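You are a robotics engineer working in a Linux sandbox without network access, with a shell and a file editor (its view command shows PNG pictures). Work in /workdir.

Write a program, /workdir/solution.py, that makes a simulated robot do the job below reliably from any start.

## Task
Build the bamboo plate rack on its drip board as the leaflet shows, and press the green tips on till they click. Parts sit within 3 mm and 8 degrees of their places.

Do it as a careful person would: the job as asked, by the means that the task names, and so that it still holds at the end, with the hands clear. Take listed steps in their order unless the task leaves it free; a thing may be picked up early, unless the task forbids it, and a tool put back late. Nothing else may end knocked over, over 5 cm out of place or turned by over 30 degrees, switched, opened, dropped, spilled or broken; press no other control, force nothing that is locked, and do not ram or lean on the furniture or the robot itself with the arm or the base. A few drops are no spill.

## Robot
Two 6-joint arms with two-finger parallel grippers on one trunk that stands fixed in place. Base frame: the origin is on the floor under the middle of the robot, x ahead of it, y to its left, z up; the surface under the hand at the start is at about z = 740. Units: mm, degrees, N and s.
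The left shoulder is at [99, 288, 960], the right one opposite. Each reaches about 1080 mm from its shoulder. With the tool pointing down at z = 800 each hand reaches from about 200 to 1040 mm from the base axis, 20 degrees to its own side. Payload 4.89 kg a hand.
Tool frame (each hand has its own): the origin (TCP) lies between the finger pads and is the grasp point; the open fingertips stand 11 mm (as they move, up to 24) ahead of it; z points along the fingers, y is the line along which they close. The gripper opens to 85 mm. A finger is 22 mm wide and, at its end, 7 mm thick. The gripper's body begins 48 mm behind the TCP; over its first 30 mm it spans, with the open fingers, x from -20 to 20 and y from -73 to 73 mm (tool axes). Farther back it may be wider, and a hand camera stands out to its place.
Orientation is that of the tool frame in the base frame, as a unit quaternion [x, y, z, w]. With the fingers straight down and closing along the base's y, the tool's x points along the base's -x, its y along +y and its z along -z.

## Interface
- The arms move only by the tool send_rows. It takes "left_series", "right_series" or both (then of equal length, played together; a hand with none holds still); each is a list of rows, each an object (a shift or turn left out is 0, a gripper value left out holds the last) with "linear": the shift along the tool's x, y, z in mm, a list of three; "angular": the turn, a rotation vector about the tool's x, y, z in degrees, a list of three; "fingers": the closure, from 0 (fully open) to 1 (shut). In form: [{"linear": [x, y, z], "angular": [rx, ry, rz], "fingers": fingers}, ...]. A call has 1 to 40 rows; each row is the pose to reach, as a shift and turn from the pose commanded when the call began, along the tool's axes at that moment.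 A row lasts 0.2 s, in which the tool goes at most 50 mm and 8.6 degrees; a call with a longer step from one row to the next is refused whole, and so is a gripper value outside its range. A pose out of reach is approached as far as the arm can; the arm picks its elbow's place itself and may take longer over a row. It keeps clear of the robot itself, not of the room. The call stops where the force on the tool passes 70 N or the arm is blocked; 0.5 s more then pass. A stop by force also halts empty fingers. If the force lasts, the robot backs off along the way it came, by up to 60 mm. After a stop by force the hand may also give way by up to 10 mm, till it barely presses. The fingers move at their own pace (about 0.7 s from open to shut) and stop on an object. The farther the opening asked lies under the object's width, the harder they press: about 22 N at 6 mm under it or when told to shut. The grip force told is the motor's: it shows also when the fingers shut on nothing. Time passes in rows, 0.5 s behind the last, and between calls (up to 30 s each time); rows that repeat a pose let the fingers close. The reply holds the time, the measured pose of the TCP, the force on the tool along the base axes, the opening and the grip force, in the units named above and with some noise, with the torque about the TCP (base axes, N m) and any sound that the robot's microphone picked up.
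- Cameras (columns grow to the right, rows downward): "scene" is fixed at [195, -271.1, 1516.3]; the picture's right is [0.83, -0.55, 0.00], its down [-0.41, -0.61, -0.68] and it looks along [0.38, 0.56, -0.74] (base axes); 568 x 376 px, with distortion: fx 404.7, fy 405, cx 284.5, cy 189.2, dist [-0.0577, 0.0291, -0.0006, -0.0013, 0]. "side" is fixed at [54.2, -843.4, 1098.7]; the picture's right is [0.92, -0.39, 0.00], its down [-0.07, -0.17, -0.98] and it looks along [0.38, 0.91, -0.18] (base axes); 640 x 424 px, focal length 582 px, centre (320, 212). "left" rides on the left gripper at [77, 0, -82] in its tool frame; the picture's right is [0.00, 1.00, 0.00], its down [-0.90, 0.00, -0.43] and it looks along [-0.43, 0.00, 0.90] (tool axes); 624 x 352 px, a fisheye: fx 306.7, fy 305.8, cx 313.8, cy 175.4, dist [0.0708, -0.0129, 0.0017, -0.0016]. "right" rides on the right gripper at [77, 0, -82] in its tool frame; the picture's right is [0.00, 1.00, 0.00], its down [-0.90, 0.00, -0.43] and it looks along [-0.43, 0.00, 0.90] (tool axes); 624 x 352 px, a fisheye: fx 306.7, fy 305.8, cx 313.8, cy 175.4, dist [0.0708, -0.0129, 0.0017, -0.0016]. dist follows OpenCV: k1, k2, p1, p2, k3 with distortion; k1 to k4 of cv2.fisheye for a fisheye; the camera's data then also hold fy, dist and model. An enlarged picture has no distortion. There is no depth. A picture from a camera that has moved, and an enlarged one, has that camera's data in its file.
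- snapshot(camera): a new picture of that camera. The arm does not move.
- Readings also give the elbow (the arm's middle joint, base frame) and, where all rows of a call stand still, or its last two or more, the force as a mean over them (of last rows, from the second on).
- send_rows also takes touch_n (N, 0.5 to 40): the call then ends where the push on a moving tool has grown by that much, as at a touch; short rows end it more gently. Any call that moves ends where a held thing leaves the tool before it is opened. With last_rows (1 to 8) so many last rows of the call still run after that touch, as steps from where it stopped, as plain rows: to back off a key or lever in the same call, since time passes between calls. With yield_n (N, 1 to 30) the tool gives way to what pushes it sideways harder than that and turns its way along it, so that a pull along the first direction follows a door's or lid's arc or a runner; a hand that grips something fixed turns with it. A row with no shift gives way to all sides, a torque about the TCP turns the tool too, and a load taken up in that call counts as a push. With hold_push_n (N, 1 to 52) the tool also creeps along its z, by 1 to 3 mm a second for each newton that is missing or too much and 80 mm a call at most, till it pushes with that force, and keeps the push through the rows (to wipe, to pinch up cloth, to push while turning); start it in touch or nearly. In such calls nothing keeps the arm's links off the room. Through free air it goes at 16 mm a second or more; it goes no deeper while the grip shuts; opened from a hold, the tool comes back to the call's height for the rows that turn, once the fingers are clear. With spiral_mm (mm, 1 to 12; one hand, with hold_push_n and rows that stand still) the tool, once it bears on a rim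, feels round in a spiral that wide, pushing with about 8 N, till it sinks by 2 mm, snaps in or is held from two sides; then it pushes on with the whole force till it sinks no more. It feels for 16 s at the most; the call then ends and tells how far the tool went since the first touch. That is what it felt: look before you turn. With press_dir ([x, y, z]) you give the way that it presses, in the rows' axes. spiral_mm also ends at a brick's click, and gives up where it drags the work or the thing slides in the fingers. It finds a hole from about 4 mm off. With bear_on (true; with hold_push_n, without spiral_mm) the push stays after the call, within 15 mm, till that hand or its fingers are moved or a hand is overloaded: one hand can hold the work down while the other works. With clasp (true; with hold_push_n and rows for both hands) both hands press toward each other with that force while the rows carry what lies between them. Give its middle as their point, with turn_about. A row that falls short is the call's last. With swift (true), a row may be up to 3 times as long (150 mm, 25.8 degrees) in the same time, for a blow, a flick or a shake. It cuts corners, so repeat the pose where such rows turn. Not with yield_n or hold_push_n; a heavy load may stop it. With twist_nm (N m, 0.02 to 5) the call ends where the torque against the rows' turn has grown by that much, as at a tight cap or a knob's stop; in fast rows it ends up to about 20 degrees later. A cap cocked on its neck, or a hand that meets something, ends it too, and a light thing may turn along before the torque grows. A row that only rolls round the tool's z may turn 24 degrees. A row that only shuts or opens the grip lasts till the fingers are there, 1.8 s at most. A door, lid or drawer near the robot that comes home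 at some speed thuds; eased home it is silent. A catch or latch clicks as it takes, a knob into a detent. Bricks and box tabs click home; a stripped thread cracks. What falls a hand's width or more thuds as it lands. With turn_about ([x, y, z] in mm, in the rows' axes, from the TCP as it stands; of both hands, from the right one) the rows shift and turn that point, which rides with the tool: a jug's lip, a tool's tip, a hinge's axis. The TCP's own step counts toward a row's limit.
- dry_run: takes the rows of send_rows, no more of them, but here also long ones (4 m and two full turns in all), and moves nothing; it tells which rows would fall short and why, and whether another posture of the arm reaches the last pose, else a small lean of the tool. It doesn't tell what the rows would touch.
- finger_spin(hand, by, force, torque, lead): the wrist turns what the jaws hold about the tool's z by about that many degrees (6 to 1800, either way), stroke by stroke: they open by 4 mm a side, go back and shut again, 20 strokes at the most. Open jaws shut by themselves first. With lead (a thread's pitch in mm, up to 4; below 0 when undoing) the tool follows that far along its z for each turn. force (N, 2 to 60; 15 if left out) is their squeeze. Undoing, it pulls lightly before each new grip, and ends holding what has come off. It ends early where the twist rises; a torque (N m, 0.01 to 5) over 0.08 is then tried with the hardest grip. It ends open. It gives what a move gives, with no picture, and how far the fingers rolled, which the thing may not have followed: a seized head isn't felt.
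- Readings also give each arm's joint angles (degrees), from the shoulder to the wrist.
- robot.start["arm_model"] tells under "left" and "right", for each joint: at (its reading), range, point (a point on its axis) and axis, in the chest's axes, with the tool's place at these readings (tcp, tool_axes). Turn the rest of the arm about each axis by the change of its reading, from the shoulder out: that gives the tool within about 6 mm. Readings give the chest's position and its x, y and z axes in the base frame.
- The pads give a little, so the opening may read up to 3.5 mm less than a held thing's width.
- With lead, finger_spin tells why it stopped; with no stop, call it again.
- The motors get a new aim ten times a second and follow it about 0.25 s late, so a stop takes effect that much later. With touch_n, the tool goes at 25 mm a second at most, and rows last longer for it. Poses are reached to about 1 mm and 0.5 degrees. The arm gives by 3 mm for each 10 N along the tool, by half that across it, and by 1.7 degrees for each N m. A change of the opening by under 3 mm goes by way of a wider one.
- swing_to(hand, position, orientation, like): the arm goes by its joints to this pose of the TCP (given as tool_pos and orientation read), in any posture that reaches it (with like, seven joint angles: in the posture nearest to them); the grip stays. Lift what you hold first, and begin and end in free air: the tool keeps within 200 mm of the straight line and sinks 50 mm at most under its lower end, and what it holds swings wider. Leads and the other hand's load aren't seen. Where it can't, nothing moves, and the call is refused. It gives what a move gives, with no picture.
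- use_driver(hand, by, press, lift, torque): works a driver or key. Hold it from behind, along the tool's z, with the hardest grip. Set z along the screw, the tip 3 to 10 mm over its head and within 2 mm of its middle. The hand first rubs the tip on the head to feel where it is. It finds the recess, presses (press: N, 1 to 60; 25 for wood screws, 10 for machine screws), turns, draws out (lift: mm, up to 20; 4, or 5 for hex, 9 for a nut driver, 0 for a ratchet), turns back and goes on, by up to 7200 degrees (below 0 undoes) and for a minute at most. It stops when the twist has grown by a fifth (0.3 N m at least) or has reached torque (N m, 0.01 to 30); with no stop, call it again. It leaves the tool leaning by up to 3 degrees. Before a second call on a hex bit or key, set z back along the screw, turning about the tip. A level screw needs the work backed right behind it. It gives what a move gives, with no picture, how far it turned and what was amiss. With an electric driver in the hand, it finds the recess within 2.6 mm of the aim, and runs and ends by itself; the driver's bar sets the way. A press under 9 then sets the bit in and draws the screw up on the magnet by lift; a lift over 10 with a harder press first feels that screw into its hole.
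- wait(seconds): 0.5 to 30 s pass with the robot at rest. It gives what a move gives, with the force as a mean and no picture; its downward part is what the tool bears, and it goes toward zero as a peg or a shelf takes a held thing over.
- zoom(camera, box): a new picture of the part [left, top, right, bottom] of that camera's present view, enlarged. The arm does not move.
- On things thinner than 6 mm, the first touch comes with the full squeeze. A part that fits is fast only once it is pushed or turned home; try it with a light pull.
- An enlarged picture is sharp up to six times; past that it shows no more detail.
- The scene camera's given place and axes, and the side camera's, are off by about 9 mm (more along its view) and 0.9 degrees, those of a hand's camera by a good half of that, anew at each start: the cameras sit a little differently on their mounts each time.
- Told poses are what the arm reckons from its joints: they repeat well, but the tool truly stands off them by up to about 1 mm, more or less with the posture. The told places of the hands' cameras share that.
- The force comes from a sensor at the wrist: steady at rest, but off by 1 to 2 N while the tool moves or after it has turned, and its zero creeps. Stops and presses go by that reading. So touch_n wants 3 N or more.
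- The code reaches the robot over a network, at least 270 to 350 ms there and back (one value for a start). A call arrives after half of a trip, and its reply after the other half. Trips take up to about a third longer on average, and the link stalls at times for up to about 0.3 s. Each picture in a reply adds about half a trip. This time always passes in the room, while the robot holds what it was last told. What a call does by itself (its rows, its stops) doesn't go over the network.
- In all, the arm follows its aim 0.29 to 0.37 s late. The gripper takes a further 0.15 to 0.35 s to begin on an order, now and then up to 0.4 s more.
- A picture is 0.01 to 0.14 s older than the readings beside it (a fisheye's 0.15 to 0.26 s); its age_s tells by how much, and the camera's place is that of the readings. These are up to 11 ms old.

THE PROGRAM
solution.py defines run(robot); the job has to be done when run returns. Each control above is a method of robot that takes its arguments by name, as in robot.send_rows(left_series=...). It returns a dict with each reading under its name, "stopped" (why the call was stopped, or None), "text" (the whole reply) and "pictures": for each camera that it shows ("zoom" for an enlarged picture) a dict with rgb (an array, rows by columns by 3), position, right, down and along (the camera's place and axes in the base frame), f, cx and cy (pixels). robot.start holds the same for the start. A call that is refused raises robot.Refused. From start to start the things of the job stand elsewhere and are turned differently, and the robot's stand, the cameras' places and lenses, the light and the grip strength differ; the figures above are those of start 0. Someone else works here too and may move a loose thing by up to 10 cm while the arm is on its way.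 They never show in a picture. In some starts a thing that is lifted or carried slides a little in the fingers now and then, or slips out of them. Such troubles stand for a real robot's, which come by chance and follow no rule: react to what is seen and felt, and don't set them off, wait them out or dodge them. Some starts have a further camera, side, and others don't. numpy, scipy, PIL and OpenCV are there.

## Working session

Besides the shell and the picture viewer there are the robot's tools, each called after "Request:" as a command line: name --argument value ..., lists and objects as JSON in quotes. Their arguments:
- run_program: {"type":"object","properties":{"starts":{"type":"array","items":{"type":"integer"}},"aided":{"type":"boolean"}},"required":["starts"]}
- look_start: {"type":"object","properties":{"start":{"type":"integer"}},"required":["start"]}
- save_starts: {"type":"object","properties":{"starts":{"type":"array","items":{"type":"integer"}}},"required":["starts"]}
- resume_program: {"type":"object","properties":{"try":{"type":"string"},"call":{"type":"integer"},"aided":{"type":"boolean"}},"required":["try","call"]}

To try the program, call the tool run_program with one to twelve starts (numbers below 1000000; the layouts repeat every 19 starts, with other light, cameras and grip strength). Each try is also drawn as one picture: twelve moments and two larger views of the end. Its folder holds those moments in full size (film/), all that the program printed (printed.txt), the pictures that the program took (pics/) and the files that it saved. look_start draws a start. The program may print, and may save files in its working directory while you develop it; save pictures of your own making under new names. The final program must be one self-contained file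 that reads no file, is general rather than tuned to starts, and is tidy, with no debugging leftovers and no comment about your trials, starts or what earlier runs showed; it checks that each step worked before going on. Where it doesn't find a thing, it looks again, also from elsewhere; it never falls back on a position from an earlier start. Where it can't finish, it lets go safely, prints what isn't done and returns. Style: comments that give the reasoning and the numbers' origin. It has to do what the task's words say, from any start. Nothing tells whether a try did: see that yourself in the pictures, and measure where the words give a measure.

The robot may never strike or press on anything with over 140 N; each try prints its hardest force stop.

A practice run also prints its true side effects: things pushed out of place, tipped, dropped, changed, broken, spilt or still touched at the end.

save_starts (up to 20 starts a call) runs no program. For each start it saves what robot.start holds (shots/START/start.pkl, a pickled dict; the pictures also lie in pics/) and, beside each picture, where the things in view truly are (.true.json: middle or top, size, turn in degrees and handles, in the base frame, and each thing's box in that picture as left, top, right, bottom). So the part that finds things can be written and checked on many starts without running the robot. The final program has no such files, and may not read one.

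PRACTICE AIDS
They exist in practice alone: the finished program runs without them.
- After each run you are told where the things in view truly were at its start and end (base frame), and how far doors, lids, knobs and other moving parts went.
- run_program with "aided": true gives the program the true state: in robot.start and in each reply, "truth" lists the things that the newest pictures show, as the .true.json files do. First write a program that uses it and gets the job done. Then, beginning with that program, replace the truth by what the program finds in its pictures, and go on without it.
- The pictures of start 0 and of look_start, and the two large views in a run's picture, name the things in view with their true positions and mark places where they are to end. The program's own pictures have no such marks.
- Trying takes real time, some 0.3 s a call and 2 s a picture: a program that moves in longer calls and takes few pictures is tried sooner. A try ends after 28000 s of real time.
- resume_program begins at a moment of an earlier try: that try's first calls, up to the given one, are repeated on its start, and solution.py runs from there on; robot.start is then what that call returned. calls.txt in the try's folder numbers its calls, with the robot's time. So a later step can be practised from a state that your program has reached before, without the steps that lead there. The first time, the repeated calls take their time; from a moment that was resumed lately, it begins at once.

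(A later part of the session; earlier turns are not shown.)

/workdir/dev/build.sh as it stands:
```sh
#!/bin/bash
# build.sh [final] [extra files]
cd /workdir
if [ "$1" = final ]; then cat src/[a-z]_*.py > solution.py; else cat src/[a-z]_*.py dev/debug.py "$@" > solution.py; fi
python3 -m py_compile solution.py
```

Request:
run_program --starts '[176,2133,3026,3041,3024,3025,3020,3034]' --aided true

```text
start 176: the program ran to its end; ended at 1240 s after 522 calls; force stops 0; side effects: none; picture: runs/027_start176/film.png
truly, at the start (base frame, mm): drip board middle [687.0, 263.0, 750.0], turned -94.0 degrees; cross bar middle [485.0, 441.0, 750.0], turned -54.0 degrees; long rail middle [436.0, -32.0, 751.0], turned 81.0 degrees; cross bar middle [747.0, 483.0, 750.0], turned 143.0 degrees; long rail middle [544.0, 247.0, 751.0], turned -90.0 degrees; short peg middle [569.0, 82.0, 790.0], turned -90.0 degrees; short peg middle [569.0, 38.0, 790.0], turned -90.0 degrees; short peg middle [613.0, 82.0, 790.0], turned -90.0 degrees; short peg middle [613.0, 38.0, 790.0], turned -90.0 degrees; short peg middle [657.0, 82.0, 790.0], turned -90.0 degrees; short peg middle [657.0, 38.0, 790.0], turned -90.0 degrees; tall peg middle [701.0, 82.0, 808.0], turned -90.0 degrees; tall peg middle [701.0, 38.0, 808.0], turned -90.0 degrees; tall peg middle [745.0, 82.0, 808.0], turned -90.0 degrees; tall peg middle [745.0, 38.0, 808.0], turned -90.0 degrees; spoon pot middle [465.0, 258.0, 783.0], turned -37.0 degrees
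truly, at the end (base frame, mm): drip board middle [687.0, 263.0, 750.0], turned -94.0 degrees; cross bar middle [695.0, 374.0, 761.0], turned -4.0 degrees; long rail middle [647.0, 301.0, 762.0], turned 86.0 degrees; cross bar middle [684.0, 222.0, 761.0], turned 176.0 degrees; long rail middle [731.0, 295.0, 762.0], turned -94.0 degrees; short peg middle [734.0, 333.0, 799.0], turned -96.0 degrees; short peg middle [731.0, 295.0, 799.0], turned -94.0 degrees; short peg middle [728.0, 257.0, 799.0], turned -94.0 degrees; short peg middle [650.0, 339.0, 799.0], turned -94.0 degrees; short peg middle [647.0, 301.0, 799.0], turned -107.0 degrees; short peg middle [645.0, 263.0, 799.0], turned -49.0 degrees; tall peg middle [736.0, 371.0, 817.0], turned 101.0 degrees; tall peg middle [726.0, 219.0, 817.0], turned -93.0 degrees; tall peg middle [653.0, 377.0, 817.0], turned -94.0 degrees; tall peg middle [642.0, 225.0, 817.0], turned -69.0 degrees; spoon pot middle [680.0, 162.0, 793.0], turned -11.0 degrees
dropped tip
the place of the tip was not where it had been
The rack is built.
 real 2616s cpu 270s

start 2133: the program ran to its end; ended at 959 s after 404 calls; force stops 0; side effects: none; picture: runs/027_start2133/film.png
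truly, at the start (base frame, mm): drip board middle [687.0, 262.0, 750.0], turned -94.0 degrees; cross bar middle [485.0, 440.0, 750.0], turned -54.0 degrees; long rail middle [436.0, -32.0, 751.0], turned 81.0 degrees; cross bar middle [747.0, 483.0, 750.0], turned 143.0 degrees; long rail middle [544.0, 247.0, 751.0], turned -90.0 degrees; short peg middle [569.0, 82.0, 790.0], turned -90.0 degrees; short peg middle [569.0, 38.0, 790.0], turned -90.0 degrees; short peg middle [613.0, 82.0, 790.0], turned -90.0 degrees; short peg middle [613.0, 38.0, 790.0], turned -90.0 degrees; short peg middle [657.0, 82.0, 790.0], turned -90.0 degrees; short peg middle [657.0, 38.0, 790.0], turned -90.0 degrees; tall peg middle [701.0, 82.0, 808.0], turned -90.0 degrees; tall peg middle [701.0, 38.0, 808.0], turned -90.0 degrees; tall peg middle [745.0, 82.0, 808.0], turned -90.0 degrees; tall peg middle [745.0, 38.0, 808.0], turned -90.0 degrees; spoon pot middle [465.0, 258.0, 783.0], turned -37.0 degrees
truly, at the end (base frame, mm): drip board middle [687.0, 262.0, 750.0], turned -94.0 degrees; cross bar middle [695.0, 374.0, 761.0], turned 176.0 degrees; long rail middle [648.0, 301.0, 762.0], turned 86.0 degrees; cross bar middle [685.0, 222.0, 761.0], turned 176.0 degrees; long rail middle [732.0, 295.0, 762.0], turned -94.0 degrees; short peg middle [735.0, 333.0, 799.0], turned -104.0 degrees; short peg middle [732.0, 295.0, 799.0], turned -69.0 degrees; short peg middle [729.0, 257.0, 799.0], turned -94.0 degrees; short peg middle [651.0, 338.0, 799.0], turned -94.0 degrees; short peg middle [648.0, 301.0, 799.0], turned -108.0 degrees; short peg middle [645.0, 263.0, 799.0], turned -49.0 degrees; tall peg middle [737.0, 371.0, 817.0], turned 101.0 degrees; tall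 peg middle [726.0, 219.0, 817.0], turned -94.0 degrees; tall peg middle [653.0, 376.0, 817.0], turned -96.0 degrees; tall peg middle [643.0, 225.0, 817.0], turned -94.0 degrees; spoon pot middle [680.0, 162.0, 793.0], turned -11.0 degrees
The rack is built.
 real 1874s cpu 160s

start 3026: the program ran to its end; ended at 910 s after 384 calls; force stops 0; side effects: none; picture: runs/027_start3026/film.png
truly, at the start (base frame, mm): drip board middle [687.0, 262.0, 750.0], turned -94.0 degrees; cross bar middle [485.0, 440.0, 750.0], turned -54.0 degrees; long rail middle [436.0, -32.0, 751.0], turned 81.0 degrees; cross bar middle [747.0, 483.0, 750.0], turned 143.0 degrees; long rail middle [544.0, 247.0, 751.0], turned -90.0 degrees; short peg middle [569.0, 82.0, 790.0], turned -90.0 degrees; short peg middle [569.0, 38.0, 790.0], turned -90.0 degrees; short peg middle [613.0, 82.0, 790.0], turned -90.0 degrees; short peg middle [613.0, 38.0, 790.0], turned -90.0 degrees; short peg middle [657.0, 82.0, 790.0], turned -90.0 degrees; short peg middle [657.0, 38.0, 790.0], turned -90.0 degrees; tall peg middle [701.0, 82.0, 808.0], turned -90.0 degrees; tall peg middle [701.0, 38.0, 808.0], turned -90.0 degrees; tall peg middle [745.0, 82.0, 808.0], turned -90.0 degrees; tall peg middle [745.0, 38.0, 808.0], turned -90.0 degrees; spoon pot middle [465.0, 258.0, 783.0], turned -37.0 degrees
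truly, at the end (base frame, mm): drip board middle [687.0, 262.0, 750.0], turned -94.0 degrees; cross bar middle [695.0, 374.0, 761.0], turned -4.0 degrees; long rail middle [732.0, 296.0, 762.0], turned 86.0 degrees; cross bar middle [684.0, 223.0, 761.0], turned 176.0 degrees; long rail middle [648.0, 301.0, 762.0], turned -94.0 degrees; short peg middle [734.0, 333.0, 799.0], turned -94.0 degrees; short peg middle [732.0, 295.0, 799.0], turned -94.0 degrees; short peg middle [729.0, 258.0, 799.0], turned -94.0 degrees; short peg middle [650.0, 339.0, 799.0], turned -94.0 degrees; short peg middle [647.0, 301.0, 799.0], turned -109.0 degrees; short peg middle [645.0, 263.0, 799.0], turned -49.0 degrees; tall peg middle [737.0, 371.0, 817.0], turned 101.0 degrees; tall peg middle [726.0, 220.0, 817.0], turned -67.0 degrees; tall peg middle [653.0, 377.0, 817.0], turned -94.0 degrees; tall peg middle [642.0, 226.0, 817.0], turned -97.0 degrees; spoon pot middle [681.0, 161.0, 793.0], turned -26.0 degrees
The rack is built.
 real 1761s cpu 165s

start 3041: the program ran to its end; ended at 1117 s after 458 calls; force stops 0; side effects: none; picture: runs/027_start3041/film.png
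truly, at the start (base frame, mm): drip board middle [743.0, 240.0, 750.0], turned -87.0 degrees; cross bar middle [760.0, 463.0, 750.0], turned 105.0 degrees; long rail middle [711.0, -68.0, 751.0], turned 172.0 degrees; cross bar middle [407.0, 407.0, 750.0], turned 171.0 degrees; long rail middle [602.0, 208.0, 751.0], turned -93.0 degrees; short peg middle [587.0, 38.0, 790.0], turned -92.0 degrees; short peg middle [586.0, -6.0, 790.0], turned -92.0 degrees; short peg middle [631.0, 36.0, 790.0], turned -92.0 degrees; short peg middle [630.0, -8.0, 790.0], turned -92.0 degrees; short peg middle [675.0, 34.0, 790.0], turned -92.0 degrees; short peg middle [674.0, -10.0, 790.0], turned -92.0 degrees; tall peg middle [719.0, 33.0, 808.0], turned -92.0 degrees; tall peg middle [718.0, -11.0, 808.0], turned -92.0 degrees; tall peg middle [763.0, 31.0, 808.0], turned -92.0 degrees; tall peg middle [762.0, -13.0, 808.0], turned -92.0 degrees; spoon pot middle [517.0, 341.0, 783.0], turned 177.0 degrees
truly, at the end (base frame, mm): drip board middle [743.0, 240.0, 750.0], turned -87.0 degrees; cross bar middle [745.0, 200.0, 761.0], turned -177.0 degrees; long rail middle [700.0, 274.0, 762.0], turned -87.0 degrees; cross bar middle [738.0, 352.0, 761.0], turned -177.0 degrees; long rail middle [784.0, 278.0, 762.0], turned -88.0 degrees; short peg middle [782.0, 316.0, 799.0], turned -87.0 degrees; short peg middle [784.0, 278.0, 799.0], turned -88.0 degrees; short peg middle [785.0, 240.0, 799.0], turned -103.0 degrees; short peg middle [698.0, 312.0, 799.0], turned -88.0 degrees; short peg middle [699.0, 274.0, 799.0], turned -102.0 degrees; short peg middle [701.0, 236.0, 799.0], turned -132.0 degrees; tall peg middle [780.0, 354.0, 817.0], turned -87.0 degrees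; tall peg middle [787.0, 202.0, 817.0], turned -88.0 degrees; tall peg middle [696.0, 350.0, 817.0], turned -87.0 degrees; tall peg middle [703.0, 198.0, 817.0], turned -87.0 degrees; spoon pot middle [748.0, 139.0, 793.0], turned 165.0 degrees
dropped tip
The rack is built.
 real 2370s cpu 335s

start 3024: the program ran to its end; ended at 1457 s after 594 calls; force stops 0; side effects: none; picture: runs/027_start3024/film.png
truly, at the start (base frame, mm): drip board middle [660.0, 252.0, 750.0], turned -93.0 degrees; cross bar middle [733.0, 476.0, 750.0], turned 160.0 degrees; long rail middle [388.0, 183.0, 751.0], turned 142.0 degrees; cross bar middle [779.0, 309.0, 750.0], turned 85.0 degrees; long rail middle [537.0, 239.0, 751.0], turned -84.0 degrees; short peg middle [554.0, 77.0, 790.0], turned -90.0 degrees; short peg middle [554.0, 33.0, 790.0], turned -90.0 degrees; short peg middle [598.0, 78.0, 790.0], turned -90.0 degrees; short peg middle [598.0, 34.0, 790.0], turned -90.0 degrees; short peg middle [641.0, 78.0, 790.0], turned -90.0 degrees; short peg middle [642.0, 34.0, 790.0], turned -90.0 degrees; tall peg middle [685.0, 78.0, 808.0], turned -90.0 degrees; tall peg middle [686.0, 34.0, 808.0], turned -90.0 degrees; tall peg middle [729.0, 78.0, 808.0], turned -90.0 degrees; tall peg middle [730.0, 34.0, 808.0], turned -90.0 degrees; spoon pot middle [486.0, 405.0, 783.0], turned 105.0 degrees
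truly, at the end (base frame, mm): drip board middle [660.0, 252.0, 750.0], turned -93.0 degrees; cross bar middle [657.0, 211.0, 761.0], turned 177.0 degrees; long rail middle [620.0, 290.0, 762.0], turned 87.0 degrees; cross bar middle [667.0, 363.0, 761.0], turned 177.0 degrees; long rail middle [704.0, 285.0, 762.0], turned -93.0 degrees; short peg middle [706.0, 323.0, 799.0], turned -93.0 degrees; short peg middle [704.0, 285.0, 799.0], turned -93.0 degrees; short peg middle [702.0, 247.0, 799.0], turned -93.0 degrees; short peg middle [622.0, 328.0, 799.0], turned -94.0 degrees; short peg middle [620.0, 290.0, 799.0], turned -108.0 degrees; short peg middle [618.0, 252.0, 799.0], turned -45.0 degrees; tall peg middle [708.0, 360.0, 817.0], turned -59.0 degrees; tall peg middle [700.0, 209.0, 817.0], turned -94.0 degrees; tall peg middle [625.0, 365.0, 817.0], turned -94.0 degrees; tall peg middle [615.0, 214.0, 817.0], turned -93.0 degrees; spoon pot middle [654.0, 151.0, 793.0], turned 102.0 degrees
dropped tip
the place of the tip was not where it had been
stopped in row 12 (left hand): the held thing left the tool
The rack is built.
 real 3045s cpu 382s

start 3025: the program ran to its end; ended at 1026 s after 446 calls; force stops 0; side effects: none; picture: runs/027_start3025/film.png
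truly, at the start (base frame, mm): drip board middle [777.0, 325.0, 750.0], turned -88.0 degrees; cross bar middle [804.0, 510.0, 750.0], turned -5.0 degrees; long rail middle [521.0, 332.0, 751.0], turned 22.0 degrees; cross bar middle [974.0, 576.0, 750.0], turned 177.0 degrees; long rail middle [543.0, 477.0, 751.0], turned -5.0 degrees; short peg middle [679.0, 154.0, 790.0], turned -90.0 degrees; short peg middle [679.0, 110.0, 790.0], turned -90.0 degrees; short peg middle [723.0, 155.0, 790.0], turned -90.0 degrees; short peg middle [723.0, 111.0, 790.0], turned -90.0 degrees; short peg middle [767.0, 155.0, 790.0], turned -90.0 degrees; short peg middle [767.0, 111.0, 790.0], turned -90.0 degrees; tall peg middle [811.0, 155.0, 808.0], turned -90.0 degrees; tall peg middle [811.0, 111.0, 808.0], turned -90.0 degrees; tall peg middle [855.0, 155.0, 808.0], turned -90.0 degrees; tall peg middle [855.0, 111.0, 808.0], turned -90.0 degrees; spoon pot middle [604.0, 568.0, 783.0], turned 128.0 degrees
truly, at the end (base frame, mm): drip board middle [777.0, 325.0, 750.0], turned -88.0 degrees; cross bar middle [774.0, 437.0, 761.0], turned 2.0 degrees; long rail middle [734.0, 360.0, 762.0], turned 92.0 degrees; cross bar middle [779.0, 285.0, 761.0], turned -178.0 degrees; long rail middle [819.0, 363.0, 762.0], turned -88.0 degrees; short peg middle [818.0, 401.0, 799.0], turned -88.0 degrees; short peg middle [819.0, 363.0, 799.0], turned -88.0 degrees; short peg middle [820.0, 325.0, 799.0], turned -88.0 degrees; short peg middle [733.0, 398.0, 799.0], turned -88.0 degrees; short peg middle [734.0, 360.0, 799.0], turned -103.0 degrees; short peg middle [736.0, 322.0, 799.0], turned -133.0 degrees; tall peg middle [816.0, 439.0, 817.0], turned -88.0 degrees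; tall peg middle [821.0, 287.0, 817.0], turned -88.0 degrees; tall peg middle [732.0, 436.0, 817.0], turned -88.0 degrees; tall peg middle [737.0, 284.0, 817.0], turned -102.0 degrees; spoon pot middle [781.0, 224.0, 793.0], turned 130.0 degrees
dropped tip
The rack is built.
 real 1990s cpu 177s

start 3020: the program ran to its end; ended at 1603 s after 605 calls; force stops 0; side effects: none; picture: runs/027_start3020/film.png
truly, at the start (base frame, mm): drip board middle [680.0, 212.0, 750.0], turned -87.0 degrees; cross bar middle [661.0, 411.0, 750.0], turned 23.0 degrees; long rail middle [386.0, 261.0, 751.0], turned 35.0 degrees; cross bar middle [786.0, 463.0, 750.0], turned 88.0 degrees; long rail middle [538.0, 253.0, 751.0], turned -74.0 degrees; short peg middle [609.0, 36.0, 790.0], turned -91.0 degrees; short peg middle [608.0, -8.0, 790.0], turned -91.0 degrees; short peg middle [653.0, 35.0, 790.0], turned -91.0 degrees; short peg middle [652.0, -9.0, 790.0], turned -91.0 degrees; short peg middle [697.0, 34.0, 790.0], turned -91.0 degrees; short peg middle [696.0, -10.0, 790.0], turned -91.0 degrees; tall peg middle [741.0, 34.0, 808.0], turned -91.0 degrees; tall peg middle [740.0, -10.0, 808.0], turned -91.0 degrees; tall peg middle [785.0, 33.0, 808.0], turned -91.0 degrees; tall peg middle [784.0, -11.0, 808.0], turned -91.0 degrees; spoon pot middle [496.0, 419.0, 783.0], turned -14.0 degrees
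truly, at the end (base frame, mm): drip board middle [680.0, 212.0, 750.0], turned -87.0 degrees; cross bar middle [674.0, 324.0, 761.0], turned 3.0 degrees; long rail middle [636.0, 246.0, 762.0], turned 93.0 degrees; cross bar middle [683.0, 172.0, 761.0], turned 3.0 degrees; long rail middle [720.0, 250.0, 762.0], turned -87.0 degrees; short peg middle [719.0, 288.0, 799.0], turned -53.0 degrees; short peg middle [720.0, 250.0, 799.0], turned -75.0 degrees; short peg middle [723.0, 212.0, 799.0], turned -98.0 degrees; short peg middle [634.0, 284.0, 799.0], turned -98.0 degrees; short peg middle [636.0, 246.0, 799.0], turned -98.0 degrees; short peg middle [638.0, 209.0, 799.0], turned -98.0 degrees; tall peg middle [716.0, 326.0, 817.0], turned -79.0 degrees; tall peg middle [725.0, 175.0, 817.0], turned 129.0 degrees; tall peg middle [633.0, 322.0, 817.0], turned -76.0 degrees; tall peg middle [640.0, 170.0, 817.0], turned -98.0 degrees; spoon pot middle [496.0, 419.0, 783.0], turned -14.0 degrees
g left the tool
stopped in row 2 (left hand): the held thing left the tool
dropped tip
the place of the tip was not where it had been
the tall peg is not where it was
stopped in row 1 (left hand): the held thing left the tool
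the tip is not where it was
the tip did not go home
Stopped: dev time cap
 real 3552s cpu 690s

start 3034: the program ran to its end; ended at 1177 s after 429 calls; force stops 0; side effects: none; picture: runs/027_start3034/film.png
truly, at the start (base frame, mm): drip board middle [770.0, 278.0, 750.0], turned -88.0 degrees; cross bar middle [561.0, 551.0, 750.0], turned 23.0 degrees; long rail middle [512.0, 360.0, 751.0], turned 75.0 degrees; cross bar middle [778.0, 488.0, 750.0], turned -46.0 degrees; long rail middle [605.0, 289.0, 751.0], turned -110.0 degrees; short peg middle [576.0, 88.0, 790.0], turned -90.0 degrees; short peg middle [576.0, 44.0, 790.0], turned -90.0 degrees; short peg middle [620.0, 88.0, 790.0], turned -90.0 degrees; short peg middle [620.0, 44.0, 790.0], turned -90.0 degrees; short peg middle [664.0, 87.0, 790.0], turned -90.0 degrees; short peg middle [664.0, 43.0, 790.0], turned -90.0 degrees; tall peg middle [708.0, 87.0, 808.0], turned -90.0 degrees; tall peg middle [708.0, 43.0, 808.0], turned -90.0 degrees; tall peg middle [752.0, 87.0, 808.0], turned -90.0 degrees; tall peg middle [752.0, 43.0, 808.0], turned -90.0 degrees; spoon pot middle [610.0, 469.0, 783.0], turned -2.0 degrees
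truly, at the end (base frame, mm): drip board middle [770.0, 278.0, 750.0], turned -88.0 degrees; cross bar middle [766.0, 390.0, 761.0], turned -178.0 degrees; long rail middle [811.0, 315.0, 762.0], turned 92.0 degrees; cross bar middle [771.0, 238.0, 761.0], turned 2.0 degrees; long rail middle [727.0, 313.0, 762.0], turned -88.0 degrees; short peg middle [810.0, 353.0, 799.0], turned -88.0 degrees; short peg middle [811.0, 315.0, 799.0], turned -88.0 degrees; short peg middle [812.0, 277.0, 799.0], turned -88.0 degrees; short peg middle [725.0, 351.0, 799.0], turned -88.0 degrees; short peg middle [727.0, 313.0, 799.0], turned -100.0 degrees; short peg middle [728.0, 275.0, 799.0], turned -73.0 degrees; tall peg middle [861.0, 393.0, 802.0], turned -88.0 degrees; tall peg middle [813.0, 240.0, 817.0], turned -88.0 degrees; tall peg middle [724.0, 389.0, 817.0], turned -63.0 degrees; tall peg middle [729.0, 237.0, 817.0], turned -76.0 degrees; spoon pot middle [610.0, 469.0, 783.0], turned -2.0 degrees
stopped in row 9 (left hand): the held thing left the tool
dropped tip
the place of the tip was not where it had been
there is no place to put the tip down
Stopped: a tall peg could not be set in
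 real 2569s cpu 392s
```

```bash
cd /workdir && dev/build.sh final; grep -c "leant\|hardest press" runs/027*/log.txt | tr '\n' ' '; for r in runs/027*; do echo "$r $(grep -c snap $r/log.txt) snaps"; grep -A9 "DROP tip" $r/log.txt | grep -e examine -e "touch_n': [12][02]" | cut -c1-130; done
```

```text
runs/027_start176/log.txt:0 runs/027_start2133/log.txt:0 runs/027_start3020/log.txt:0 runs/027_start3024/log.txt:0 runs/027_start3025/log.txt:0 runs/027_start3026/log.txt:0 runs/027_start3034/log.txt:0 runs/027_start3041/log.txt:0 runs/027_start176 4 snaps
  . examine tip [641.5, 224.8, 881.9] call 390 tip(641.3,224.6,875.6|0.9 t15.1)
  . c397 t917.6 n10 {'touch_n': 12} p [647.6, 227.1, 898.8] y122.03 F [0.1, -0.4, 2.3] gap 16.8 stopped in row 9 (left hand): TOUC
runs/027_start2133 4 snaps
runs/027_start3020 1 snaps
  . examine tip [723.6, 172.1, 882.6] call 425 tip(724.1,173.9,876.9|-32.7 t18.9)
  . c432 t1097.3 n10 {'touch_n': 12} p [719.1, 172.3, 901.0] y-94.48 F [-0.2, -0.3, 1.4] gap 16.8 stopped in row 8 (left hand): TO
runs/027_start3024 4 snaps
  . examine tip [708.7, 361.0, 882.6] call 344 tip(708.1,361.0,875.4|36.3 t18.1)
  . c351 t813.0 n10 {'touch_n': 12} p [715.5, 358.8, 899.2] y-97.27 F [0.5, 0.1, 1.0] gap 16.7 stopped in row 9 (left hand): TOUCH
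runs/027_start3025 4 snaps
  . examine tip [737.8, 284.4, 882.8] call 406 tip(737.6,284.3,877.7|8.2 t22.9)
runs/027_start3026 4 snaps
runs/027_start3034 0 snaps
  . examine tip [808.3, 391.4, 882.8] call 364 tip(807.9,391.2,877.5|49.3 t27.9)
runs/027_start3041 4 snaps
  . examine tip [696.2, 349.9, 882.9] call 397 False
  . examine tip [696.2, 349.9, 882.9] call 409 tip(696.2,349.2,874.2|-6.0 t0.1)
```

```bash
cd /workdir && cp solution.py /tmp/sol_before.py && dev/build.sh final && cmp solution.py /tmp/sol_before.py && echo same && wc -l solution.py && python3 dev/lint.py
```

```text
same
2135 solution.py
unused local z rectangle
unused local step rectangle
unused local x rectangle
unused local y rectangle
unused local eye edges
unused local step skin
unused local a edges
unused local name named
unused local low resting_poses
unused local high resting_poses
unused local half millimetre_moves
unused local step search
unused local skin __init__
unused local labels spots
unused local sides spots
unused local points support
unused local poses support
unused local own vantage
unused local bodies others
unused local yaw calibrate
unused local pitch calibrate
unused local aside calibrate
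unused local height calibrate
unused local holes misses
unused local view find_block
unused local rails peg_seats
unused local slant spare_places
unused local gone supposing
unused local room ways_out
unused local ups plan_stroke
unused local name spare_hole
unused local capped make_way
unused local built run
unused globals {'run'}
unused attrs []
undefined self attrs {'locate'}
2135 lines; >100: 61 >110: 0
```

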